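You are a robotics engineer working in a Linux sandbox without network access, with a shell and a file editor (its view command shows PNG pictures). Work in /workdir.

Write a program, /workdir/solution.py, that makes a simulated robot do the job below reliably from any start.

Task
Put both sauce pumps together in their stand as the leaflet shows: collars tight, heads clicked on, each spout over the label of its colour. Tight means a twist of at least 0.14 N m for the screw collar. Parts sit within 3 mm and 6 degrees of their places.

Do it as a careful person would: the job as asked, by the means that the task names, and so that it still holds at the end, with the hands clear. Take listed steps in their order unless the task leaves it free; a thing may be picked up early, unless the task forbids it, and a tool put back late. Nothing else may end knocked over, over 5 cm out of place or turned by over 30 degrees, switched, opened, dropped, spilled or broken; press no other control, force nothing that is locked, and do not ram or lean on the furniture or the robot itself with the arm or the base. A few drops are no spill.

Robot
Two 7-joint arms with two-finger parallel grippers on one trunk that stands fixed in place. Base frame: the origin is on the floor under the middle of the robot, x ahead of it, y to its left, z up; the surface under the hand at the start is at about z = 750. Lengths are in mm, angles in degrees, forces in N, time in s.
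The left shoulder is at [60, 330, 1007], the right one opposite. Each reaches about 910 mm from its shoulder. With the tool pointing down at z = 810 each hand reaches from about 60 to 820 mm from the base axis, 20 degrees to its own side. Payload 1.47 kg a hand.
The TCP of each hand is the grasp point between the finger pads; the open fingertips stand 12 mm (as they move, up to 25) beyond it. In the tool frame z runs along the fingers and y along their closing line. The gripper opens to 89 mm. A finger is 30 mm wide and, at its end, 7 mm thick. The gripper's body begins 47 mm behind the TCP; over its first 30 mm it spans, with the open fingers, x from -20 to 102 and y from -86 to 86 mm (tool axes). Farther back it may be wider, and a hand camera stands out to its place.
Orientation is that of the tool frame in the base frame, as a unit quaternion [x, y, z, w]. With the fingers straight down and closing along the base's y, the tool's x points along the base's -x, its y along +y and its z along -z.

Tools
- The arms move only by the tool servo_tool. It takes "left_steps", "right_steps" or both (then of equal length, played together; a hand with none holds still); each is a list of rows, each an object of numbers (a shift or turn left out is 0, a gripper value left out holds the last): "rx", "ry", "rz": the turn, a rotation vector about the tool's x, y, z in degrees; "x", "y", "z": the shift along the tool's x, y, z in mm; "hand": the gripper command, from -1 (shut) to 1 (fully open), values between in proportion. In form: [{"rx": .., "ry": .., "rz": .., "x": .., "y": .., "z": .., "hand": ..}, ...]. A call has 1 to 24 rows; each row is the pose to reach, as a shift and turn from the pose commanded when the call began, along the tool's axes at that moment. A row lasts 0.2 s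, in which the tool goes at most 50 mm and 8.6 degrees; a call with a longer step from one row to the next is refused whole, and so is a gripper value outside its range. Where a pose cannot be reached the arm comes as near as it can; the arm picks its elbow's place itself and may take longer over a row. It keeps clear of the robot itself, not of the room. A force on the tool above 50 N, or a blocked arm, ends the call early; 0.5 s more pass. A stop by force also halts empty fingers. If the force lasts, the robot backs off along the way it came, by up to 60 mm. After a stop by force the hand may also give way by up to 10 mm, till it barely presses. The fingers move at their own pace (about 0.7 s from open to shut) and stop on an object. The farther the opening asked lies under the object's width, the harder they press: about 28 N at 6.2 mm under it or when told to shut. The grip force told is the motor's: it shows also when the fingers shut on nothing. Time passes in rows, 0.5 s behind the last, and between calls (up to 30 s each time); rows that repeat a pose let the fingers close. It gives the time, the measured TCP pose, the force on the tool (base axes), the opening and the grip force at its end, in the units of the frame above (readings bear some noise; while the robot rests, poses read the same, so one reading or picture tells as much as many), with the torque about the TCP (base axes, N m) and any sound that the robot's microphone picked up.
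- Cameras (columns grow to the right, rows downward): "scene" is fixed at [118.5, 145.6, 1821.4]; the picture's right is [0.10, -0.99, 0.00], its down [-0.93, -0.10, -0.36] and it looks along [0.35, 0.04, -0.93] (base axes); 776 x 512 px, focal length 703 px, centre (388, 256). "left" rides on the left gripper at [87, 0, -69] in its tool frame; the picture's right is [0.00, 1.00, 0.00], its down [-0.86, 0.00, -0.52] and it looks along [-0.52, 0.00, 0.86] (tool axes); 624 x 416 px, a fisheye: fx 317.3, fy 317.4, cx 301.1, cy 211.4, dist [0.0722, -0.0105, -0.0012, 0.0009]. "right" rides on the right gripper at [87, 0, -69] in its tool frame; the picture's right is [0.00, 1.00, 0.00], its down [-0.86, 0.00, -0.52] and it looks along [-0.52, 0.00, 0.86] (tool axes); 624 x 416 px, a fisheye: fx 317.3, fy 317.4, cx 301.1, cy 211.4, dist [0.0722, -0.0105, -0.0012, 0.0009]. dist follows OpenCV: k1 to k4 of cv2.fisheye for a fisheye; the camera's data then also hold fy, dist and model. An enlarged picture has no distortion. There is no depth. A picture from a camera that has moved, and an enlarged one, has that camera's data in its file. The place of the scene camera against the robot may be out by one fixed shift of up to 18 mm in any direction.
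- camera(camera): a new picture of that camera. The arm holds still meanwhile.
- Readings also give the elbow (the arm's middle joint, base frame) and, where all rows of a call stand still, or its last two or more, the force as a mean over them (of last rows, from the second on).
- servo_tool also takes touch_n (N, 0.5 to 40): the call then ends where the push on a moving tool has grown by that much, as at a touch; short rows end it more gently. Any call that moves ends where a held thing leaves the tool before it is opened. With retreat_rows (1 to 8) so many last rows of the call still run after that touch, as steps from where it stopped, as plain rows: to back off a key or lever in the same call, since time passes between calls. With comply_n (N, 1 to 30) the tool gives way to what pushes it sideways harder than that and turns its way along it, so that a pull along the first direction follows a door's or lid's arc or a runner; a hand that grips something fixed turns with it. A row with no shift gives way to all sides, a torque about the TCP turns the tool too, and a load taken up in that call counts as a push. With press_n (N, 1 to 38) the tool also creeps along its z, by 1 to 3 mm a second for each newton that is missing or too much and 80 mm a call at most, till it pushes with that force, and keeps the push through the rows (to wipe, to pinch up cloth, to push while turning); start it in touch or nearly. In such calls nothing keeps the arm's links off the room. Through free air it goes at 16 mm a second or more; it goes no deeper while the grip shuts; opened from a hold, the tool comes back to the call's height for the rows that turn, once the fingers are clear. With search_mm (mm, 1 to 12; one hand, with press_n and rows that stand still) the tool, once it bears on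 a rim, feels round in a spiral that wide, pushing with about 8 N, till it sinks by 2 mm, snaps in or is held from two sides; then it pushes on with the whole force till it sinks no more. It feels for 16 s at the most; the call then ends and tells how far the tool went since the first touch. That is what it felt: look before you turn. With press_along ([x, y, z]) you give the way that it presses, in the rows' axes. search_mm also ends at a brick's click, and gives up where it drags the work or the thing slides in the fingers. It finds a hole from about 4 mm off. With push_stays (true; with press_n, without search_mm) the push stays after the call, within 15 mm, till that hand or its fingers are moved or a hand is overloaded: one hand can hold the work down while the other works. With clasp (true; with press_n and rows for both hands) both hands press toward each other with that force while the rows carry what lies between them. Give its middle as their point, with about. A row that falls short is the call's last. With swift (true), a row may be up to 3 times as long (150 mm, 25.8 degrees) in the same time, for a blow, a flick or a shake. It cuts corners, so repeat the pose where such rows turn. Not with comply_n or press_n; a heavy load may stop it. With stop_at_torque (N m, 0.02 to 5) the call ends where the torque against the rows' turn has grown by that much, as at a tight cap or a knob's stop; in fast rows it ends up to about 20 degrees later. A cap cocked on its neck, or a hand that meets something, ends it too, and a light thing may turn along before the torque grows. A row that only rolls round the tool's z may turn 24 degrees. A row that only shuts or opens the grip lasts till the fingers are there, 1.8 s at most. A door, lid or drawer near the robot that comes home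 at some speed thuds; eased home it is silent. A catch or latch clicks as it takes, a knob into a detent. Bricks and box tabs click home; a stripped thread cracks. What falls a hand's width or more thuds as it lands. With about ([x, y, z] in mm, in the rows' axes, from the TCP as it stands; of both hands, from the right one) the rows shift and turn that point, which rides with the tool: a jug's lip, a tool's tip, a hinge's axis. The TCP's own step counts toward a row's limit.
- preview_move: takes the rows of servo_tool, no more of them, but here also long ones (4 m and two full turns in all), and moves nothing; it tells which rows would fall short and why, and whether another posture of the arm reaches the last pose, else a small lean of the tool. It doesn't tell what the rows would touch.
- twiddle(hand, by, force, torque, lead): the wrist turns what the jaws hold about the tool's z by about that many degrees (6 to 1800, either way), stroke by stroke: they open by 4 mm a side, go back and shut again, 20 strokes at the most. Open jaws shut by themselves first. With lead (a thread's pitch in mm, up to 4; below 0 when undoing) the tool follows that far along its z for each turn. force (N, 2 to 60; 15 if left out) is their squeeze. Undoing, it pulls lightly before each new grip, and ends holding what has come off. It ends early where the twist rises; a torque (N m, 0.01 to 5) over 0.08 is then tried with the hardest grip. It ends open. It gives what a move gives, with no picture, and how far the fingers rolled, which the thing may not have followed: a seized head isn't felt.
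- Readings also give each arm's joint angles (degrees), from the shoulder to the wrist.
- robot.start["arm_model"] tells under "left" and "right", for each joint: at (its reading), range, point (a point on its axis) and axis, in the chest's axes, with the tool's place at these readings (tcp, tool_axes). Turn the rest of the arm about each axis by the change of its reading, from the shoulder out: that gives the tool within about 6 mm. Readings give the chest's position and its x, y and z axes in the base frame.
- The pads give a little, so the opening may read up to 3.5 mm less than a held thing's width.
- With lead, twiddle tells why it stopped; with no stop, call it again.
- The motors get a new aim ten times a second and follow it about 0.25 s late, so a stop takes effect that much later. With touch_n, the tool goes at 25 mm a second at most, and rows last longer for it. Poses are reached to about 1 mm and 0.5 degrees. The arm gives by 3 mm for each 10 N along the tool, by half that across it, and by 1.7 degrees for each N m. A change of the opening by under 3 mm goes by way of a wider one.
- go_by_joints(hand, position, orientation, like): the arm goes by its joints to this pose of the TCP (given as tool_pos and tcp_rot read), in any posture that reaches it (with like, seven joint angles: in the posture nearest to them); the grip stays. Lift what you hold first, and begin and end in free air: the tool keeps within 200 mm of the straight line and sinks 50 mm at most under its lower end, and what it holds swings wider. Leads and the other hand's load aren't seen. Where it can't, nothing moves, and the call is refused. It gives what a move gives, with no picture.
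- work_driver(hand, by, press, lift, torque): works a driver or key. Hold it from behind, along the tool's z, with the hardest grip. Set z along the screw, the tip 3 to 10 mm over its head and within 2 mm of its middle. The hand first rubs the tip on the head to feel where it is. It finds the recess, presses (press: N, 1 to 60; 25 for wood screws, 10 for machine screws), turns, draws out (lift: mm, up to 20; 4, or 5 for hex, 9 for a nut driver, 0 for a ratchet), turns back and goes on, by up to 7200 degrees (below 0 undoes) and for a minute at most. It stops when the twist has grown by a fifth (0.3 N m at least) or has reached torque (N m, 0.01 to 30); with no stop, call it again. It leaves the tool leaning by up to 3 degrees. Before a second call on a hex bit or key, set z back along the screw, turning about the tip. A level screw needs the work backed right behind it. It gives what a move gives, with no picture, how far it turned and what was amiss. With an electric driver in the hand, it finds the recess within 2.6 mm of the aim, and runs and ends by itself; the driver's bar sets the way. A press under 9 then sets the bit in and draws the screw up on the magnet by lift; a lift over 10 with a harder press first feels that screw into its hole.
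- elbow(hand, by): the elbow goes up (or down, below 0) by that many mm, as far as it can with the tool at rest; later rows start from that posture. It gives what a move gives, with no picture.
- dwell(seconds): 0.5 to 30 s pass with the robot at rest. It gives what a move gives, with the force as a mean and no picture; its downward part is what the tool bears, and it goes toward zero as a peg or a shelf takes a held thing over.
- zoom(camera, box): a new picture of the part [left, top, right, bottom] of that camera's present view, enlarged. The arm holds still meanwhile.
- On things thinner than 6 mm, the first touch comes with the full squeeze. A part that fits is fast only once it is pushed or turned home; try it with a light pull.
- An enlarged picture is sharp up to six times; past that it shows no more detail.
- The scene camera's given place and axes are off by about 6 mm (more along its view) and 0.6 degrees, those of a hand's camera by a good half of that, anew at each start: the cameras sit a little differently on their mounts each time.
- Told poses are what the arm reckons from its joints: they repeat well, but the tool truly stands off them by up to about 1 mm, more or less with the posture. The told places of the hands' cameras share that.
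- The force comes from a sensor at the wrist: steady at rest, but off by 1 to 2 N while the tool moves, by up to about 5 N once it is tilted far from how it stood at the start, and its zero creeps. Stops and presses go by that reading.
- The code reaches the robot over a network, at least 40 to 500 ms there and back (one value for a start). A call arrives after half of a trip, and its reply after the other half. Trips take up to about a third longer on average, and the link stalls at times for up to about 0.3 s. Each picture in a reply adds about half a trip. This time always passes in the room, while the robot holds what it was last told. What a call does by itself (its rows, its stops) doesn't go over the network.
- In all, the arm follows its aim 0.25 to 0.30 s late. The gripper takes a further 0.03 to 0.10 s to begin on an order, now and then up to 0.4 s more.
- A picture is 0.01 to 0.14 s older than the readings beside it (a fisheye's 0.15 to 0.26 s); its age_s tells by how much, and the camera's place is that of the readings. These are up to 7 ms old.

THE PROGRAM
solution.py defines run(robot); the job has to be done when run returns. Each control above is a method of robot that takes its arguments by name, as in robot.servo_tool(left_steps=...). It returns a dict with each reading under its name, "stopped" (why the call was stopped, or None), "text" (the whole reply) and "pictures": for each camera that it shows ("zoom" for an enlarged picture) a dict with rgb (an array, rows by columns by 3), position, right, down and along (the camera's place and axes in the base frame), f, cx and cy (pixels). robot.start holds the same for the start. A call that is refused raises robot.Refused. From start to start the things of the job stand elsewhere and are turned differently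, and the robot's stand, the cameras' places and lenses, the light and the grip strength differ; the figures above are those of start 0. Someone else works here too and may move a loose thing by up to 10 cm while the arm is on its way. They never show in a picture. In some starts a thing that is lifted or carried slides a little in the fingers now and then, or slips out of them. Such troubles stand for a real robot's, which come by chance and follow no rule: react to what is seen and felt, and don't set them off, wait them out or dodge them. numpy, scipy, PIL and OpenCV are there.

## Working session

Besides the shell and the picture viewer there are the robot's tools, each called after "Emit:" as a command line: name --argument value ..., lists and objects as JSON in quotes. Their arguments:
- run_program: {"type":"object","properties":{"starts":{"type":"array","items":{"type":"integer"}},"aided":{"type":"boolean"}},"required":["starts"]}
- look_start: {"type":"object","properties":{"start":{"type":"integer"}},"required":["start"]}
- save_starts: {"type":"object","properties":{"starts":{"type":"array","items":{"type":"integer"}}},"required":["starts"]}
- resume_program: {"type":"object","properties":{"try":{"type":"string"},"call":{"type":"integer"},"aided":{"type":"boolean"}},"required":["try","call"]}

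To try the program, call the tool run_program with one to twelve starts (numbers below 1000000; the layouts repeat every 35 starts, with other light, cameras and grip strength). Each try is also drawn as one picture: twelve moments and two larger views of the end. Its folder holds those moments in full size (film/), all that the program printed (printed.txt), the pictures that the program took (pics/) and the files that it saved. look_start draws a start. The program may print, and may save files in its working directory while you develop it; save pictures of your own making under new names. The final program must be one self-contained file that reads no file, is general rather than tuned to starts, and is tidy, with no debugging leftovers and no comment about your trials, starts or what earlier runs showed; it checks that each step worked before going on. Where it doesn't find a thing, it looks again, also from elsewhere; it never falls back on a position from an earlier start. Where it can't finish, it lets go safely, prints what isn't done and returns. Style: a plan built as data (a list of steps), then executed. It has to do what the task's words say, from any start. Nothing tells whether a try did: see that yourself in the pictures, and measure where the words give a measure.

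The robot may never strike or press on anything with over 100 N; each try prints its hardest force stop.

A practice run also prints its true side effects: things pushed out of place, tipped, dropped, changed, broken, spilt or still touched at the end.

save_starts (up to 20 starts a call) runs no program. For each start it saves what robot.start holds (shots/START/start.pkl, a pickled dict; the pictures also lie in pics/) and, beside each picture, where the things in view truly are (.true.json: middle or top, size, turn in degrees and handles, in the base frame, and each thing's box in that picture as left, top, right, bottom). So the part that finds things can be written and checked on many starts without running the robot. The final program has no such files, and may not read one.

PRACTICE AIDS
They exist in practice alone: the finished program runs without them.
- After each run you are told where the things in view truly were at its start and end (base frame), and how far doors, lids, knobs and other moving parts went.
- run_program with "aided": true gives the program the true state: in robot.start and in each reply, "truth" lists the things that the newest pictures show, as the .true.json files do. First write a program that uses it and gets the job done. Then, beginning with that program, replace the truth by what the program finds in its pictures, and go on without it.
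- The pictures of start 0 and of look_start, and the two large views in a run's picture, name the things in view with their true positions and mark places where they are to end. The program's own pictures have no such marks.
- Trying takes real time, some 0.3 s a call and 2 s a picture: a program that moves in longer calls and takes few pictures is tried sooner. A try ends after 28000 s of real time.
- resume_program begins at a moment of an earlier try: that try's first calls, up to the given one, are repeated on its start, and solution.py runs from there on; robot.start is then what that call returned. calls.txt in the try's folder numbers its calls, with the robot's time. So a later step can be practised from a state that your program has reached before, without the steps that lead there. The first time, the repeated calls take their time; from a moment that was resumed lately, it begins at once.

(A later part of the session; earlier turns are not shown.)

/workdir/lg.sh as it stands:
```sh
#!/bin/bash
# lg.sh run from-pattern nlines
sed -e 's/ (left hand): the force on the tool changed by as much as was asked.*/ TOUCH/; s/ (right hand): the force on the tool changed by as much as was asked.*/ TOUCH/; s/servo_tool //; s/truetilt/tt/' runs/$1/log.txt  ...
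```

```bash
cd /workdir && ./lg.sh 021_start29 "fit the lid of the green" 52 | cut -c1-170; echo; ./lg.sh 021_start19 "fit the lid of the red" 66 | cut -c1-170
```

```text
 473 #205 == fit the lid of the green pump
 473 #205 pick lid [420.3 408.3 766.8] t0 cost 2.2 left tilt 0 yaw 26 tip [ -0. -28. 6.] w54.0
 479 #211 fit26 v52 lid b=3.44 d=[-0.3 -0.2 -0.5] r=[-0. -0.1 -0.1] tilt 0.2 err [-1. 0.1 -0.6] tt 0
 484 #214 fit27 v53 lid b=3.32 d=[-0.1 0. -0.1] r=[ 0.1 0.1 -0. ] tilt 0.1 err [-1.1 0.1 -0.7] tt 0
 492 #218 weigh [ 0.2 0.3 -0.7] 0.8 gap 54.0
 493 #219 gap 54.0 sq 23.6
 493 #219 insert lid green [610.1 36.2 840. ]
 495 #221 FORCED DROP lid [440.3 391.5 896.3]
 496 #222 . [466.4 401.6 923.5] F [ 0.4 -0.3 0.5] gap 63.8 ['heard: thud']
 499 #224 !! While trying to fit the lid of the green pump: the lid slipped out of the fingers.
 502 #226 look_round [466.3 401.7 923.4]
 537 #251 fit28 v60 closer lid b=1.91>2.51 at [454.6 389.1 765.5] tilt 1 err [-0.4 0.1 -1.5] tt 180
 537 #251 scene3 5 views: gh:2.7 rh:2.6 bar:2.2 col:2.1 bal:2.1 plu:2.1 col:2.0 bal:1.9 spr:1.7 spr:1.7 plu:1.6 bar:1.7(t87) lid:2.5 missing {}
 537 #251 pick lid [454.6 389.1 765.5] t1 cost 1.3 left tilt 1 yaw -72 tip [0. 6. 6.] w54.0
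 546 #257 fit29 v61 lid b=2.64 d=[-0.3 0.4 -0.2] r=[-0.5 0.1 -0.1] tilt 0.9 err [-0.7 0.5 -1.7] tt 180
 551 #260 fit30 v62 lid b=2.45 d=[-0. 0.1 -0.1] r=[-0.1 0.2 0. ] tilt 0.8 err [-0.7 0.5 -1.8] tt 180
 558 #264 weigh [ 0.3 0. -0.2] 0.4 gap 54.0
 559 #265 gap 54.0 sq 23.7
 559 #265 insert lid green [610.1 36.2 840. ]
 566 #269 fit31 v63 held lid b=1.91 d=[-0.4 0.1 0.1] r=[ 0.1 0.6 -0.1] tilt 0.5 err [-1.2 0.2 -1.7] tt 179
 566 #269 fit32 v63 jar b=2.06 d=[ 0.1 0.3 -0.1] r=[ 0. -0. -0.] tilt 0.2 err [-0.7 -0.6 -0.1] tt 0
 573 #273 fit33 v64 held lid b=1.52 d=[-0.4 -0.3 -0.1] r=[-0.2 -0. -0. ] tilt 0.4 err [-0.8 -0.3 -1.6] tt 180
 573 #273 fit34 v64 jar b=1.75 d=[-0.3 0. -0.1] r=[-0. -0. -0.1] tilt 0.2 err [-1. -0.5 -0.1] tt 0
 578 #275 . [616.6 35.6 867.3] F [ 0.6 -0.5 0.7] gap 54.0 ['stopped in row 8 : TOUCH']
 578 #275 let_go foot [609.8 36.4 839.7]
 581 #279 fit35 v65 lid b=2.61 d=[ 0.4 -0.3 -0.2] r=[0.1 0. 0. ] tilt 0.2 err [-0.8 0.1 -2.2] tt 180
 581 #279 install lid green misfit [ 0.3 0.3 -0.4 -0. 0.2 -0.2]
 581 #279 == fit the barrel of the red pump
 581 #279 pick barrel [ 373.6 -248.5 803.6] t0 cost 0.5 left tilt 0 yaw -93 tip [ 0. 0. 94.5] w26.8
 590 #284 fit36 v66 barrel b=2.65 d=[ 0. 0.6 -0.1] r=[-0. -0.3 0.2] tilt 0.2 err [-0.4 0.2 0.5] tt 0
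 595 #287 fit37 v67 barrel b=2.77 d=[-0.1 0.2 -0.5] r=[-0. -0.1 0. ] tilt 0.3 err [-0.4 0.3 0. ] tt 0
 602 #291 weigh [ 0. 0.4 -1. ] 1.1 gap 25.8
 603 #292 gap 25.8 sq 24.2
 603 #292 insert barrel red [622.4 126.7 765.9]
 611 #296 fit38 v68 held barrel b=2.51 d=[-0.6 0. -0. ] r=[-0. 0.3 0.2] tilt 0.3 err [ 0.1 -0.2 -0.5] tt 0
 611 #296 fit39 v68 lid b=3.09 d=[ 0.5 -0.3 -0.1] r=[-0. -0. -0.] tilt 0.1 err [-1.1 0.4 0.1] tt 0
 617 #300 fit40 v69 held barrel b=2.44 d=[-0.2 -0. -0. ] r=[-0.1 -0.1 0.1] tilt 0.4 err [-1.2 -0.7 0. ] tt 0
 617 #300 fit41 v69 lid b=3.01 d=[-0.1 -0.2 0.1] r=[ 0. -0. 0.1] tilt 0.1 err [-1.2 0.2 0.2] tt 0
 626 #303 . [623.8 125.5 885.3] F [ 0.8 0.2 -0.3] gap 25.8 ['stopped in row 2 : TOUCH']
 626 #303 let_go foot [623.7 126.2 766.1]
 629 #307 fit42 v70 barrel b=3.10 d=[ 0.2 -0.3 0.1] r=[-0.5 0.3 -0.3] tilt 0.3 err [-0.2 -0.3 0.2] tt 0
 629 #307 install barrel red misfit [-0.4 -1. 0.3 0.1 0.3 -0.6]
 629 #307 == fit the barrel of the green pump
 629 #307 pick barrel [ 617.9 -400.3 766.2] t87 cost 9.1 right tilt 57 yaw 86 tip [ 1. 0. 98.3] w26.8
 642 #313 fit43 v71 barrel b=2.71 d=[ 0.2 -0. -0.1] r=[-0. 0.5 -0.4] tilt 87.1 err [ 0.1 -0.3 0. ] tt 87
 648 #316 fit44 v72 barrel b=2.68 d=[ 0. 0.1 -0.2] r=[ 0. 0.3 -0. ] tilt 87.1 err [ 0.1 -0.2 -0.1] tt 87
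 654 #319 !! While trying to fit the barrel of the green pump: the fingers did not close well on the barrel.
 657 #321 look_round [ 618.1 -400.2 765.9]
 684 #338 scene4 5 views: gh:2.7 rh:2.6 col:2.1 bal:2.1 plu:2.1 col:2.0 bal:1.9 spr:1.7 plu:1.6 spr:1.7 bar:1.5(t87) missing {}
 684 #338 pick barrel [ 617.9 -400.1 766.5] t87 cost 9.9 right tilt 57 yaw 86 tip [-1.2 0. 10.1] w26.8
 698 #343 fit45 v78 barrel b=2.65 d=[0.3 0.2 0.1] r=[ 0.7 0.2 -0.4] tilt 88.0 err [ 0.2 -0.8 0.6] tt 87
 705 #346 fit46 v79 barrel b=2.59 d=[0. 0.1 0.1] r=[ 0.3 0.2 -0. ] tilt 88.3 err [ 0.2 -0.7 0.7] tt 87
 711 #350 weigh [-0.2 -0.3 -1.3] 1.3 gap 27.0

 267 #124 == fit the lid of the red pump
 267 #124 pick lid [627.6 414.1 765.4] t1 cost 0.6 left tilt 1 yaw -13 tip [ 0. -0. 6.] w54.0
 280 #130 fit16 v29 lid b=3.48 d=[-0.9 0.6 0.4] r=[0.2 0.3 0.1] tilt 0.4 err [-0.3 0.7 -1.2] tt 0
 285 #133 fit17 v30 lid b=3.36 d=[-0. 0.1 0.2] r=[ 0.2 -0.1 0. ] tilt 0.2 err [-0.3 0.7 -1. ] tt 0
 292 #137 weigh [ 0. 0. -0.4] 0.4 gap 54.0
 294 #138 gap 54.0 sq 27.4
 294 #138 insert lid red [606. 177.4 840. ]
 298 #140 FORCED DROP lid [585.3 244.5 886. ]
 302 #143 !! While trying to fit the lid of the red pump: the lid slipped out of the fingers.
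 305 #145 look_round [585.9 243.8 915.4]
 342 #167 fit18 v37 closer lid b=1.59>2.06 at [621.1 314.8 765.2] tilt 1 err [ 0.1 -0.2 -1.8] tt 180
 342 #167 scene2 5 views: gh:2.6 bal:2.4 col:2.2 rh:2.6(t4) bar:2.1 bar:2.0 plu:1.9 col:2.1(t19) bal:1.8 plu:1.7 spr:1.7 spr:3.0 lid:2.1 lid:2.1 missing {}
 342 #167 pick lid [621.1 314.8 765.2] t1 cost 2.2 left tilt 1 yaw -2 tip [ 0. -28. 6.] w54.0
 350 #172 fit19 v38 lid b=2.51 d=[-0.5 0.2 -0.6] r=[0. 0.1 0.4] tilt 1.0 err [-0.3 0. -2.4] tt 180
 355 #175 fit20 v39 lid b=2.49 d=[-0.1 -0. -0.4] r=[-0. 0.5 0.1] tilt 0.6 err [-0.4 -0. -2.7] tt 180
 362 #179 weigh [-0.1 0.1 -0.6] 0.6 gap 54.0
 364 #180 . [592. 315.5 808.7] F [ 0. -0.4 0. ] gap 0.0 ['stopped in row 3 : the held thing left the tool']
 364 #180 !! While trying to fit the lid of the red pump: the lid slipped out of the fingers.
 367 #182 look_round [592. 315.5 808.7]
 406 #205 fit21 v46 closer lid b=1.54>1.94 at [619.9 315.5 765.9] tilt 2 err [ 0.9 0.5 -1.1] tt 180
 406 #205 scene3 5 views: gh:2.6 bal:2.4 col:2.2 rh:2.6(t4) bar:2.1 bar:2.0 plu:1.9 col:2.1(t19) bal:1.8 plu:1.7 spr:1.7 spr:3.0 lid:2.3 lid:1.9 missing {}
 406 #205 pick lid [619.9 315.5 765.9] t2 cost 0.6 left tilt 2 yaw -3 tip [-0. 0. 6.] w54.0
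 412 #210 fit22 v47 lid b=2.04 d=[-0.5 -0.1 -0.4] r=[0.2 0.3 0.4] tilt 1.2 err [ 0.4 0.4 -1.5] tt 180
 418 #213 fit23 v48 lid b=1.93 d=[-0.1 0.1 -0.5] r=[0.2 0.9 0.1] tilt 0.3 err [ 0.3 0.5 -2. ] tt 180
 426 #217 weigh [ 0.1 0.1 -0.5] 0.5 gap 54.0
 427 #218 gap 54.0 sq 27.8
 427 #218 insert lid red [606. 177.1 840. ]
 432 #222 fit24 v49 held lid b=1.61 d=[-0.1 -0.3 -0.4] r=[-0.2 0.1 -0.1] tilt 0.4 err [-0.9 0.4 -2.1] tt 179
 432 #222 fit25 v49 jar b=1.86 d=[-0. -0.3 -0.1] r=[0. 0. 0.] tilt 0.2 err [ 0.1 -0.2 -0.1] tt 0
 438 #226 fit26 v50 held lid b=1.46 d=[ 0.1 0. -0.2] r=[-0.1 0. 0. ] tilt 0.4 err [-0.1 -0.1 -2.4] tt 179
 438 #226 fit27 v50 jar b=1.92 d=[ 0.2 0.1 -0.3] r=[0. 0.1 0.2] tilt 0.1 err [ 0.3 -0.2 -0.4] tt 0
 442 #228 . [607. 177. 867.1] F [-0.1 0. 0. ] gap 54.0 ['stopped in row 8 : TOUCH']
 442 #228 let_go foot [606.5 176.8 839.2]
 446 #232 fit28 v51 lid b=2.67 d=[ 0.2 -1.4 -0.4] r=[ 0.1 -0.4 -0.3] tilt 0.3 err [-0.2 0.4 -2.9] tt 180
 446 #232 install lid red misfit [ 1.4 0.6 -0.8 0.2 -0.2 -0.1]
 446 #232 == fit the lid of the green pump
 446 #232 pick lid [444.9 335.7 765.8] t1 cost 2.1 left tilt 1 yaw 55 tip [ 0. 28. 6.] w54.0
 455 #238 fit29 v52 lid b=3.33 d=[-0.1 -0.5 0.1] r=[-0.1 0.4 0.2] tilt 0.3 err [ 0.8 -0.7 -1.2] tt 0
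 460 #241 fit30 v53 lid b=3.44 d=[-0. -0. 0.1] r=[0.1 0.2 0. ] tilt 0.0 err [ 0.7 -0.7 -1.1] tt 0
 468 #245 weigh [ 0.3 -0.1 -0.3] 0.4 gap 54.0
 469 #246 gap 54.0 sq 27.6
 469 #246 insert lid green [605.2 84.7 840. ]
 475 #250 fit31 v54 held lid b=3.00 d=[-0.3 0. 0.1] r=[-0.2 0.2 -0.3] tilt 0.2 err [-1.2 0.3 -1.7] tt 0
 475 #250 fit32 v54 jar b=2.14 d=[-1.5 0.8 -0.1] r=[0. 0. 0.2] tilt 0.5 err [-0.1 -0.2 -0.1] tt 0
 481 #254 fit33 v55 held lid b=2.91 d=[ 0.4 0. -2.9] r=[-0.1 -3.6 0. ] tilt 4.0 err [-0.6 0.5 -0.8] tt 4
 481 #254 fit34 v55 jar b=1.98 d=[-0.1 0. -0.2] r=[-0. 0.1 0.1] tilt 0.5 err [-0.2 -0.2 -0.3] tt 0
 485 #256 let_go foot [604.1 85.4 838.9]
 490 #260 fit35 v56 lid b=3.68 d=[-0.4 -0.1 -0.4] r=[ 0.1 -0.2 0. ] tilt 0.1 err [-0.3 0.3 -1.3] tt 0
 490 #260 install lid green misfit [ 0.2 0.1 -1.2 0.1 -0.1 0.3]
 490 #260 == fit the barrel of the red pump
 490 #260 pick barrel [ 676. -332.4 803.4] t0 cost 2.4 right tilt 15 yaw -84 tip [ 0.3 0.4 98.1] w26.8
 502 #266 fit36 v57 barrel b=2.70 d=[ 0.9 0.3 -0.3] r=[ 0.1 -0.1 0.1] tilt 0.1 err [ 0.9 -0.1 0.1] tt 0
 508 #269 fit37 v58 barrel b=2.79 d=[-0. 0.2 -0.3] r=[-0. -0. 0.1] tilt 0.1 err [ 0.9 0.1 -0.2] tt 0
 515 #273 weigh [ 0.4 -0.2 -0.9] 1.0 gap 26.8
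 516 #274 gap 26.8 sq 27.8
 516 #274 insert barrel red [605. 176.2 765.6]
 524 #278 fit38 v59 held barrel b=2.75 d=[ 0.6 0.3 -0.1] r=[0.1 0.3 0.4] tilt 0.1 err [ 0.6 0.1 -0. ] tt 0
 524 #278 fit39 v59 lid b=2.23 d=[ 2.4 -0.7 -0.1] r=[-0. 0. -0.1] tilt 0.3 err [ 0.4 0.5 -2.2] tt 180
 529 #282 fit40 v60 held barrel b=2.46 d=[ 0. -0.1 -0.1] r=[ 0. -0. 0.] tilt 0.1 err [ 0.9 0.3 -0.6] tt 0
 529 #282 fit41 v60 lid b=2.49 d=[ 0.2 0.2 -0.3] r=[0. 0.1 0. ] tilt 0.2 err [ 0.6 0.6 -2.5] tt 180
 538 #285 . [603.7 170.5 888.2] F [0.6 0.7 0.8] gap 26.8 ['stopped in row 2 : TOUCH']
 538 #285 let_go foot [607.4 175.4 765.6]
 542 #289 fit42 v61 barrel b=3.02 d=[ 1.1 0.8 -0.4] r=[ 1. -1. -0.9] tilt 1.2 err [ 1.6 1.3 -0.8] tt 0
 542 #289 install barrel red misfit [ 0.6 -1.1 -0. -0.8 -0.9 -0.8]
 542 #289 == fit the barrel of the green pump
 542 #289 pick barrel [ 551.5 -322.1 803.2] t0 cost 1.1 right tilt 15 yaw 110 tip [ 0.1 -0.5 98.1] w26.8
 552 #294 fit43 v62 barrel b=2.65 d=[-0.5 -0.1 -0.1] r=[ 0.3 -0. 0.1] tilt 0.3 err [ 0.1 -0.2 0. ] tt 0
```

```bash
cd /workdir && F='grep -vE "weigh|sq 2|held "'; ./lg.sh 021_start47 "FORCED DROP lid" 30 | cut -c1-190; echo; ./lg.sh 021_start22 "fit the lid of the green" 50 | grep -vE "weigh|sq 2" | cut -c1-190
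```

```text
 431 #237 FORCED DROP lid [600.2 99.6 897.4]
 435 #240 !! While trying to fit the lid of the green pump: the lid slipped out of the fingers.
 438 #242 look_round [600. 99.3 936.8]
 495 #274 fit30 v53 closer lid b=1.19>2.99 at [687.4 187.1 769.8] tilt 29 err [ 30.4 -4.9 -79.2] tt 0
 524 #282 fit31 v55 closer lid b=0.87>0.71 at [830.4 -19.3 776.9] tilt 0 err [ 173.4 -211.3 -72.1] tt 0
 561 #289 fit32 v57 closer lid b=2.15>2.18 at [668.8 188.6 801.2] tilt 3 err [ 11.8 -3.4 -47.8] tt 0
 561 #289 scene3 5 views: rh:2.5 gh:2.5 bal:2.2 bar:2.1 bar:2.0 plu:1.9 col:1.8 plu:1.7 col:2.0(t16) spr:1.7 bal:2.2 spr:2.3 lid:2.2(t3) missing {}
 561 #289 !! While trying to fit the lid of the green pump: no lid is in sight that can be taken.
 684 #357 fit33 v79 closer lid b=2.31>2.56 at [670. 189.8 797.1] tilt 1 err [ 13. -2.2 -51.9] tt 0
 684 #357 scene4 20 views: rh:2.6 gh:2.3 bal:2.4 bar:2.3 bar:2.2 plu:1.9 col:2.0 plu:1.7 col:1.9(t16) spr:1.2 bal:2.1 spr:1.7 lid:2.6 missing {}
 684 #357 !! While trying to fit the lid of the green pump: no lid is in sight that can be taken.
 769 #412 scene5 18 views: rh:2.7 gh:2.4 bal:2.4 bar:2.1 bar:2.1 plu:1.8 col:1.9 plu:1.8 col:1.9(t16) spr:1.6 bal:1.9 spr:1.8 lid:2.5 missing {}
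 769 #412 !! While trying to fit the lid of the green pump: no lid is in sight that can be taken.
 866 #467 scene6 18 views: rh:2.6 gh:2.3 bal:2.3 bar:2.3 bar:2.2 plu:1.8 col:1.9 plu:1.8 col:2.0(t16) spr:1.3 bal:2.0 spr:1.9 lid:1.3 missing {}
 866 #467 !! While trying to fit the lid of the green pump: no lid is in sight that can be taken.
 879 #469 !! Not done: fit the lid of the green pump; fit the barrel of the red pump; fit the barrel of the green pump; fit the ball of the red pump; fit the ball of the green pump; fit the 

 640 #288 == fit the lid of the green pump
 640 #288 pick lid [616.1 227.8 764.6] t16 cost 4.4 left tilt 16 yaw 93 tip [-6. 0. 14.4] w46.6
 647 #293 fit35 v69 lid b=3.18 d=[-0.7 -0.3 -0. ] r=[-0. -0.3 0. ] tilt 15.4 err [-0.6 -0.6 -1.4] tt 15
 653 #296 fit36 v70 lid b=3.08 d=[-0.1 -0.1 0.3] r=[ 0. -0.1 -0. ] tilt 15.4 err [-0.7 -0.6 -1.1] tt 15
 663 #301 insert lid green [598.6 118.8 840. ]
 667 #303 FORCED DROP lid [592.2 88.3 890.4]
 671 #306 !! While trying to fit the lid of the green pump: the lid slipped out of the fingers.
 674 #308 look_round [593.5 92.1 929.4]
 724 #332 fit37 v77 closer lid b=0.67>0.65 at [764.8 -79.5 760.3] tilt 0 err [ 185.8 -108.5 -88.7] tt 0
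 754 #339 fit38 v79 closer lid b=0.62>0.76 at [382.9 257.7 761.7] tilt 11 err [-199.1 181.7 -59.3] tt 52
 790 #346 fit39 v81 closer lid b=1.27>2.57 at [581.5 126.3 769.7] tilt 25 err [ -0.5 50.3 -51.3] tt 52
 802 #352 fit40 v83 closer lid b=1.06>2.38 at [604.7 70.1 786.2] tilt 0 err [ 22.7 -5.9 -34.8] tt 52
 831 #358 fit41 v85 closer lid b=1.58>1.53 at [582.3 75.8 821.8] tilt 52 err [ 0.3 -0.2 0.8] tt 52
 831 #358 scene5 5 views: gh:2.3 bal:2.2 bal:2.2 rh:2.1 col:1.8 bar:1.7 bar:2.0 plu:1.6 plu:1.7 spr:2.0 col:2.0 spr:1.4 lid:1.5(t52) missing {}
 831 #358 pick lid [582.3 75.8 821.8] t52 cost 31.4 right tilt 52 yaw 76 tip [-6. 0. 14.4] w46.6
 860 #364 fit42 v86 lid b=2.78 d=[-0.6 0.4 -0.5] r=[-0.1 -0.1 0. ] tilt 52.0 err [-0.4 0.2 0.3] tt 52
 864 #365 . [568.8 17.3 877.3] F [ 0.4 -0.2 1.9] gap 69.1 ['stopped in row 8 : TOUCH']
 864 #365 !! While trying to fit the lid of the green pump: something is in the way of the lid.
 867 #367 look_round [581.6 76.2 821.3]
 901 #385 scene6 5 views: gh:2.3 bal:2.2 bal:2.2 col:1.8 bar:2.0 plu:1.6 plu:1.7 spr:2.0 rh:2.1 bar:1.8 col:2.3 spr:1.2 lid:1.6(t54) missing {}
 901 #385 pick lid [581.9 76.2 821.4] t54 cost 32.6 right tilt 54 yaw -103 tip [-6. -0. 14.4] w46.6
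 916 #391 fit43 v92 lid b=0.00 d=[0. 0. 0.] r=[ 0. -0. 0.] tilt 53.8 err [-0.1 0.2 -0.6] tt 53
 916 #391 !! While trying to fit the lid of the green pump: the lid is not where it was thought to be.
 920 #393 look_round [581.9 76.2 821.4]
 969 #420 fit44 v99 closer lid b=2.82>3.81 at [558.6 10.9 763. ] tilt 19 err [-21.4 -19.1 -86. ] tt 0
 969 #420 scene7 5 views: gh:2.3 bal:2.2 bal:2.2 col:1.8 bar:2.0 plu:1.6 plu:1.7 spr:2.0 rh:1.8 bar:2.1 col:2.0 spr:1.3 lid:3.8(t19) missing {}
 969 #420 !! While trying to fit the lid of the green pump: no lid is in sight that can be taken.
 1121 #491 fit45 v121 closer lid b=0.80>3.81 at [559.7 14.6 763. ] tilt 36 err [-22.3 -61.4 -59. ] tt 53
 1160 #498 fit46 v123 closer lid b=0.58>0.24 at [651. 661.6 778.9] tilt 5 err [ 69. 585.6 -43.1] tt 53
 1176 #504 fit47 v125 closer lid b=0.58>0.22 at [809.9 471.2 755.8] tilt 2 err [227.9 395.2 -66.2] tt 53
 1198 #511 fit48 v127 closer lid b=1.52>3.26 at [598.1 120.3 808. ] tilt 24 err [ 16.1 44.3 -14. ] tt 53
 1198 #511 scene8 20 views: gh:2.3 bal:2.3 bal:1.7 col:1.7 bar:1.7 plu:1.4 plu:1.5 spr:1.3 rh:1.9 bar:1.8 col:1.9 spr:1.2 lid:3.3(t24) missing {}
 1198 #511 !! While trying to fit the lid of the green pump: no lid is in sight that can be taken.
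 1317 #572 scene9 20 views: gh:2.2 bal:2.2 bal:2.1 col:1.8 bar:1.6 plu:1.3 plu:1.4 spr:1.4 rh:2.3(t4) bar:1.6 col:1.8 spr:1.2 lid:1.8(t25) missing {}
 1317 #572 !! While trying to fit the lid of the green pump: no lid is in sight that can be taken.
 1469 #647 fit49 v169 closer lid b=1.56>2.22 at [597.6 119.6 803.7] tilt 18 err [ 15.6 43.6 -18.3] tt 53
 1510 #653 fit50 v171 closer lid b=2.31>2.64 at [580.5 26.8 809. ] tilt 16 err [ 0.5 -3.2 -40. ] tt 0
 1510 #653 scene10 20 views: gh:2.2 bal:2.1 bal:1.9 col:1.6 bar:1.9 plu:1.4 plu:1.5 spr:1.2 rh:2.2(t4) bar:1.6 col:1.8 spr:1.3 lid:2.6(t16) missing {}
 1510 #653 !! While trying to fit the lid of the green pump: no lid is in sight that can be taken.
 1534 #655 !! Not done: fit the lid of the green pump; fit the barrel of the red pump; fit the barrel of the green pump; fit the ball of the red pump; fit the ball of the green pump; fit the
```

View /workdir/runs/021_start47/film.png

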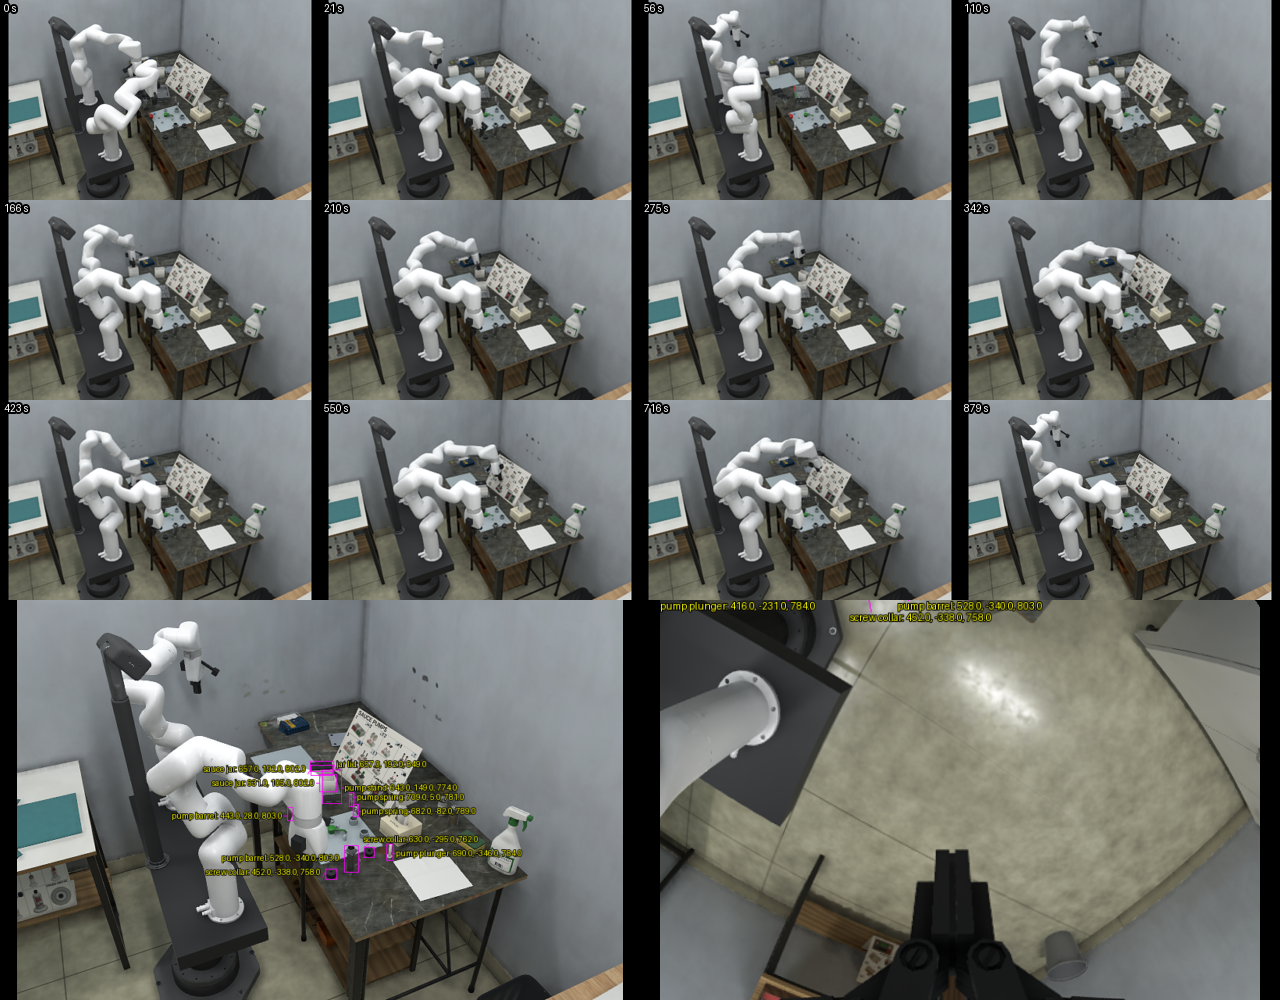

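```bash
cd /workdir && cat src/e_fit.py src/g_volume.py; sed -n 1,92p src/c_shapes.py
```

```text
# ---------------------------------------------------------------- fitting shapes to pictures

def outline_from(shape, frame, eye, blockers, steepest=0.15):
    """The edge samples seen from the eye: their hubs, places, directions and normals."""
    hubs, ways = carry(frame, shape.edges[:, :3]), shape.edges[:, 3:6] @ frame[:3, :3].T
    across = np.cross(ways, unit(hubs - eye))
    normals = unit(across)
    places = hubs + normals * shape.edges[:, 6:]
    seen = np.linalg.norm(across, axis=1) > steepest
    solids = np.vstack([shape.solids_at(frame), blockers])
    if len(solids):
        seen &= ~hidden(places, eye, solids)
    return hubs[seen], places[seen], np.cross(unit(hubs - eye), normals)[seen], normals[seen]


def in_the_way(blockers, eye, shape, frame):
    """The solids of those other parts that may hide this shape."""
    ray = np.linspace(carry(frame, shape.middle), eye, 24)
    solids = [part.shape.solids_at(part.frame) for part in blockers
              if np.linalg.norm(ray - part.middle, axis=1).min() < shape.radius + part.shape.radius]
    return np.vstack([shape.solids[:0], *solids])


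class Profiles:
    """How strongly the pictures show an edge at each distance from each of a shape's edge samples."""

    HALF = 14

    def __init__(self, shape, frame, views, blockers, reach):
        ticks = np.arange(-self.HALF - 1, self.HALF + 2)
        rows = []
        for view in views:
            solids = np.vstack([view.own_solids, in_the_way(blockers, view.eye, shape, frame)])
            hubs, places, ways, normals = outline_from(shape, frame, view.eye, solids)
            inside = view.shows(places)
            if inside.sum() < 6:
                continue
            hubs, places, ways, normals = hubs[inside], places[inside], ways[inside], normals[inside]
            pixel = np.median(view.project(places)[1]) / view.matrix[0, 0]
            step = max(0.6 * pixel, reach / self.HALF)
            along = np.array([-1, 0, 1]) * max(1.3 * pixel, 0.5)
            grid = (places[:, None, None] + step * ticks[:, None, None] * normals[:, None, None]
                    + along[:, None] * ways[:, None, None])
            shade = view.shades(grid)
            slopes = shade[:, 2:] - shade[:, :-2]
            slope = np.linalg.norm(slopes.mean(axis=2), axis=-1)
            unevenness = np.linalg.norm(slopes[:, :, 0] - slopes[:, :, 2], axis=-1)
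            clarity = slope ** 2 / (slope ** 2 + FAINT ** 2 + 0.5 * unevenness ** 2)
            rows.append((hubs, normals, np.full(len(hubs), step), np.full(len(hubs), pixel), slope, clarity))
        if not rows:
            raise Trouble("it is out of sight")
        self.hubs, self.normals, self.step, self.pixel, slope, clarity = (np.concatenate(c) for c in zip(*rows))
        before, here, after = slope[:, :-2], slope[:, 1:-1], slope[:, 2:]
        peak = (here > before) & (here >= after)
        between = 0.5 * (after - before) / np.maximum(2 * here - before - after, 1e-6)
        strength = clarity[:, 1:-1] * peak
        best = np.argsort(-strength, axis=1)[:, :6]
        self.strength = np.take_along_axis(strength, best, axis=1)
        self.offset = np.take_along_axis(ticks[2:-2] + between * peak, best, axis=1) * self.step[:, None]

    def levers(self, anchor):
        """How far each sample goes along its normal for a shift or turn in the anchor's axes."""
        turn = anchor[:3, :3]
        return np.hstack([self.normals @ turn, np.radians(np.cross(self.hubs - anchor[:3, 3], self.normals)) @ turn])

    def agreement(self, moves, width):
        """For each sample moved by each of `moves`, how well it meets an edge."""
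        miss = (self.offset[:, None] - moves[:, :, None]) / width[:, None, None]
        return (self.strength[:, None] * np.exp(-0.5 * miss ** 2)).max(axis=2)

    def score(self):
        """The share of samples that lie on an edge, beyond what chance gives."""
        width = np.maximum(0.45, 0.7 * self.pixel)
        hit = self.agreement(np.zeros((len(width), 1)), width).mean()
        chance = self.agreement(self.step[:, None] * np.linspace(-11, 11, 12), width).mean()
        return (hit - chance) / (1 - chance)

    def best_guess(self, levers, slack):
        """Of many moves within the slack, the one that meets the most edges."""
        ticks = np.arange(-self.HALF, self.HALF + 1)
        table = self.agreement(self.step[:, None] * ticks, 1.6 * self.step)
        table[:, [0, -1]] = table.mean(axis=1, keepdims=True)
        tries = SCATTER * np.minimum(slack, 0.6 * self.HALF * self.step.min() / (np.abs(levers).max(axis=0) + 1e-9))
        index = np.clip(np.rint(levers @ tries.T / self.step[:, None]), -self.HALF, self.HALF).astype(int)
        return tries[np.take_along_axis(table, index + self.HALF, axis=1).sum(axis=0).argmax()]

    def settle(self, levers, move, so_far, slack, widths):
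        """The move that lays the samples on the edges nearest to them."""
        for width in widths:
            width = np.maximum(width, 0.6 * self.pixel)[:, None]
            weights = self.strength * np.exp(-0.5 * ((self.offset - (levers @ move)[:, None]) / width) ** 2)
            weights /= (weights.sum(axis=1, keepdims=True) + 0.2) * (0.5 + self.pixel[:, None]) ** 2 * 4
            normal = levers.T @ (levers * weights.sum(axis=1, keepdims=True)) + np.diag(slack ** -2.0)
            move = np.linalg.solve(normal, levers.T @ (weights * self.offset).sum(axis=1) - so_far / slack ** 2)
        return move


FAINT = 0.07
SCATTER = np.random.default_rng(0).normal(size=(900, 6)) * np.linspace(0, 1, 900)[:, None] ** 0.3


def fit(shape, guess, views, slack, blockers=(), reach=6.0, anchor=None):
    """The pose near the guess that the pictures show.

    `slack` is how far the guess may be out along and about the anchor's axes.
    """
    anchor = shift(*carry(guess, shape.middle)) if anchor is None else anchor
    slack, total, frame = np.asarray(slack, float), np.zeros(6), guess
    for span, widths in ((reach, (0.2, 0.17, 0.14, 0.12, 0.1)), (reach / 2, (0.3, 0.25, 0.2, 0.15, 0.12, 0.1)),
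                         (2.0, (0.25, 0.2, 0.17, 0.15))):
        profiles = Profiles(shape, frame, views, blockers, span)
        levers = profiles.levers(anchor @ shift(*total[:3]))
        move = profiles.best_guess(levers, slack) if frame is guess else np.zeros(6)
        total = total + profiles.settle(levers, move, total, slack, span * np.array(widths))
        frame = anchor @ nudge(total) @ inverse(anchor) @ guess
    return frame


COLOURS = {
    "red": lambda r, g, b: r > 1.6 * np.maximum(g, b),
    "green": lambda r, g, b: g > 1.3 * np.maximum(r, b),
    "blue": lambda r, g, b: (b > 1.35 * r) & (b > 1.1 * g),
    "white": lambda r, g, b: (g > 90) & (np.abs(r - b) < 0.16 * g),
    "black": lambda r, g, b: (g < 115) & (np.abs(r - g) < 0.25 * g + 5),
    "steel": lambda r, g, b: np.abs(r - g) < 0.25 * g + 5,
}


def colour_share(shape, frame, views, blockers=()):
    """The share of the shape's spots that show their colour."""
    right = []
    for view, (colour, spots) in itertools.product(views, shape.spots.items()):
        spots = carry(frame, spots)
        solids = np.vstack([view.own_solids, shape.solids_at(frame), in_the_way(blockers, view.eye, shape, frame)])
        spots = spots[view.shows(spots) & ~hidden(spots + 0.3 * unit(view.eye - spots), view.eye, solids)]
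        if len(spots):
            right.extend(COLOURS[colour](*view.colours(spots).T))
    return np.mean(right) if right else 0.5


# ---------------------------------------------------------------- level edges in space

class FlatEdges:
    """A view's edges as seen from straight above: maps at 2 mm a pixel on the table, and a list of the strong ones."""

    SPAN, BINS = 330, 8

    def __init__(self, view):
        self.eye = view.eye
        corner, size = view.eye[:2] - self.SPAN, (2 * self.SPAN,) * 2
        shade = SHADE * view.flatten(view.shade, corner, size)
        gx, gy = cv2.Sobel(shade, -1, 1, 0, scale=0.25), cv2.Sobel(shade, -1, 0, 1, scale=0.25)
        cos2, sin2 = (cv2.GaussianBlur(part.sum(axis=2), (0, 0), 0.7) for part in (gx * gx - gy * gy, 2 * gx * gy))
        power, normal = np.hypot(cos2, sin2), np.arctan2(sin2, cos2) / 2
        xs, ys = np.meshgrid(*(np.arange(n, dtype=np.float32) for n in size))
        seen = cv2.erode(view.flatten(view.clear, corner, size), np.ones((7, 7)))
        seen &= np.hypot(xs - self.SPAN, ys - self.SPAN) < min(self.SPAN - 2, 1.1 * (view.eye[2] - TABLE))
        strength = seen * power / (power + (2 * FAINT) ** 2)
        for side in (-1, 1):
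            strength *= power >= cv2.remap(power, xs + side * np.cos(normal), ys + side * np.sin(normal), cv2.INTER_LINEAR)
        way = (normal / math.pi + 0.5) * self.BINS
        planes = [(255 * strength * np.clip(1.67 - 1.25 * np.abs(wrap(way - k, self.BINS)), 0, 1)).astype(np.uint8)
                  for k in range(self.BINS)]
        planes = [cv2.resize(cv2.dilate(plane, np.ones((3, 3))), (self.SPAN,) * 2, interpolation=cv2.INTER_AREA)
                  for plane in planes]
        self.planes = np.dstack(planes[:4]), np.dstack(planes[4:]), 255 * seen[::2, ::2]
        strong = strength > 0.4
        self.spots = np.column_stack([xs[strong], ys[strong]]) - self.SPAN
        self.ways = np.rint(way[strong]).astype(np.int8) % self.BINS

    def scale(self, z):
        """How much larger than on the table things look at this height."""
        return (self.eye[2] - TABLE) / (self.eye[2] - z)


class Volume:
    """For each cell over the table and each level direction, how well the views agree on an edge there.

    Its cloud holds the points above the mats that the views place at one height and at no other.
    """

    CELL, LAYER, SLABS = 2.0, 4.0, 20  # a slab is two layers thick
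    LEVELS = TABLE + LAYER * np.arange(52)

    def __init__(self, views):
        eyes = np.array([view.eye[:2] for view in views])
        self.low = eyes.min(axis=0) - 230
        self.size = tuple(int(v) for v in (np.ptp(eyes, axis=0) + 460) / self.CELL)
        self.edges = np.zeros((self.SLABS, FlatEdges.BINS, *self.size[::-1]), np.uint8)
        flats = [FlatEdges(view) for view in views]
        supports = [np.zeros((len(flat.spots), len(self.LEVELS)), np.uint8) for flat in flats]
        for k, z in enumerate(self.LEVELS):
            total = np.zeros((*self.size[::-1], FlatEdges.BINS + 1), np.uint16)
            for flat in flats:
                self.add(total, flat, z)
            level = (total[..., :-1] / np.maximum(total[..., -1:] / np.float32(255), 3)).astype(np.uint8)
            for flat, support in zip(flats, supports):
                cells = np.rint((flat.eye[:2] + flat.spots / flat.scale(z) - self.low) / self.CELL).astype(int)
                x, y = np.clip(cells, 0, np.array(self.size) - 1).T
                support[:, k] = level[y, x, flat.ways]
            near = self.edges[max(0, (k - 1) // 2):(k + 1) // 2 + 1]
            np.maximum(near, np.ascontiguousarray(level.transpose(2, 0, 1)), out=near)
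        self.cloud = self.condense(flats, supports)

    def add(self, total, flat, z):
        scale = flat.scale(z)
        first, last = (np.clip((flat.eye[:2] + side * flat.SPAN / scale - self.low) / self.CELL, 0, self.size).astype(int)
                       for side in (-1, 1))
        if (last > first).all():
            origin = flat.SPAN - 0.5 + scale * (self.low + first * self.CELL - flat.eye[:2])
            to_flat = np.column_stack([scale * self.CELL * np.eye(2), origin]) / 2
            total[first[1]:last[1], first[0]:last[0]] += np.dstack([
                cv2.warpAffine(plane, to_flat, tuple(last - first), flags=cv2.INTER_LINEAR | cv2.WARP_INVERSE_MAP)
                for plane in flat.planes])

    def condense(self, flats, supports):
        votes, layers = [], np.arange(len(self.LEVELS))
        for flat, support in zip(flats, supports):
            best = support.argmax(axis=1)
            rival = np.where(np.abs(layers - best[:, None]) > 4, support, 0).max(axis=1)
            sure = (support.max(axis=1) > np.maximum(90, rival + 15.0)) & (best > 3)
            heights = self.LEVELS[best[sure], None]
            points = np.hstack([flat.eye[:2] + flat.spots[sure] / flat.scale(heights), heights])
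            votes.append(np.unique(np.rint(points / self.LAYER), axis=0))
        cells, count = np.unique(np.vstack(votes), axis=0, return_counts=True)
        points = cells[count >= 2] * self.LAYER
        tree = spatial.KDTree(points)
        clusters = csgraph.connected_components(tree.sparse_distance_matrix(tree, 9), directed=False)[1]
        return points[np.bincount(clusters)[clusters] >= np.maximum(6, (points[:, 2] - MAT) / 4)]

    def search(self, shape, frames, count, region=None):
        """The best places for a shape in any of these poses over the origin: anywhere, or among some points."""
        rim = math.ceil(shape.radius / self.CELL) + 1
        first, last = np.full(2, rim), np.array(self.size) - rim
        if region is not None:
            cells = ((region[:, :2] - self.low) / self.CELL).astype(int)
            first, last = np.maximum(first, cells.min(axis=0)), np.minimum(last, cells.max(axis=0))
        width, height = last - first
        if min(width, height) < 8:
            return []
        best, winner = np.full((height, width), -1, np.float32), np.zeros((height, width), np.int16)
        for number, frame in enumerate(frames):
            _, places, ways, _ = outline_from(shape, frame, 1e5 * Z, shape.solids[:0], steepest=0.75)
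            cells = np.unique(np.rint(np.column_stack([
                np.clip((places[:, 2] - TABLE) / self.LAYER / 2 - 0.25, 0, self.SLABS - 1),
                np.arctan2(ways[:, 1], ways[:, 0]) / math.pi * FlatEdges.BINS,
                places[:, :2] / self.CELL + first])).astype(int), axis=0)
            cells = cells[np.random.default_rng(0).permutation(len(cells))[:80]]
            total = np.zeros((height, width), np.uint16)
            for slab, way, x, y in cells:
                total += self.edges[slab, way % FlatEdges.BINS, y:y + height, x:x + width]
            score = total.astype(np.float32)
            score = (score - cv2.blur(score, (15, 15))) / (255 * len(cells))
            winner[score > best] = number
            best = np.maximum(best, score)
        peaks = np.argwhere(best == cv2.dilate(best, np.ones((7, 7))))
        peaks = peaks[np.argsort(-best[tuple(peaks.T)])[:count]]
        return [shift(*(self.low + self.CELL * (first + (x, y)))) @ frames[winner[y, x]] for y, x in peaks]


# ---------------------------------------------------------------- shapes

class Shape:
    """A thing as convex solids, with the edges that a picture shows and spots that show its colour.

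    An edge sample is a place, a direction and a radius: 0 for a sharp edge, else the outline of a tube.
    """

    SIDES = 12

    def __init__(self, step=3.0):
        self.step = step
        self.solids, self.edges = np.zeros((0, self.SIDES + 2, 4)), np.zeros((0, 7))
        self.skin, self.spots = np.zeros((0, 3)), {}

    def between(self, a, b, step=None):
        a, b = np.asarray(a, float), np.asarray(b, float)
        count = max(1, round(np.linalg.norm(b - a) / (step or self.step)))
        return a + (b - a) * ((np.arange(count) + 0.5) / count)[:, None]

    def curve(self, places, ways, radius=0.0):
        ways = np.broadcast_to(unit(ways), places.shape)
        for side in {radius, -radius}:
            self.edges = np.vstack([self.edges, np.column_stack([places, ways, np.full(len(places), side)])])
        return self

    def line(self, a, b, radius=0.0):
        return self.curve(self.between(a, b), np.subtract(b, a), radius)

    def outline(self, xs, ys, z, corner=0.0):
        for x, y in zip(xs, ys):
            self.line((x, ys[0] + corner, z), (x, ys[1] - corner, z))
            self.line((xs[0] + corner, y, z), (xs[1] - corner, y, z))
        return self

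    def ring(self, radius, z):
        spokes = circle(max(16, round(2 * math.pi * radius / self.step)))
        return self.curve(radius * spokes + z * Z, np.cross(Z, spokes))

    def solid(self, normals, points):
        planes = np.column_stack([normals, -np.sum(normals * points, axis=1)])
        self.solids = np.vstack([self.solids, np.resize(planes, (1, self.SIDES + 2, 4))])

    def block(self, xs, ys, zs, edges=True):
        low, high = np.array([xs, ys, zs], float).T
        self.solid(np.vstack([-np.eye(3), np.eye(3)]), np.repeat([low, high], 3, axis=0))
        grid = np.stack(np.meshgrid(*(np.linspace(a, b, math.ceil((b - a) / 5) + 1) for a, b in zip(low, high))), -1)
        self.skin = np.vstack([self.skin, grid[((grid == low) | (grid == high)).any(axis=-1)]])
        if edges:
            self.outline(xs, ys, zs[0]).outline(xs, ys, zs[1])
            for x, y in itertools.product(xs, ys):
                self.line((x, y, zs[0]), (x, y, zs[1]))
        return self

    def rod(self, radius, a, b, edges=True):
        way = unit(np.subtract(b, a))
        spokes = carry(bend(Z, way), circle(self.SIDES))
        flats = a + spokes * radius * math.cos(math.pi / self.SIDES)
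        self.solid(np.vstack([spokes, -way, way]), np.vstack([flats, a, b]))
        axis = np.vstack([a, self.between(a, b, 5), b])
        self.skin = np.vstack([self.skin, a, b, (axis[:, None] + radius * spokes).reshape(-1, 3)])
        return self.line(a, b, radius) if edges else self

    def post(self, radius, low, high, edges=True):
        return self.rod(radius, low * Z, high * Z, edges)

    def paint(self, colour, *places):
        self.spots[colour] = np.vstack(places)
        return self

    def middle(self):
        return (self.skin.min(axis=0) + self.skin.max(axis=0)) / 2

    def radius(self):
        return np.linalg.norm(self.skin - self.middle, axis=1).max()

    def corners(self):
        return self.skin[spatial.ConvexHull(self.skin).vertices]

    def hull(self):
        return np.unique(spatial.ConvexHull(self.corners).equations.round(3), axis=0)

    def solids_at(self, frame):
        return self.solids @ inverse(frame)
```

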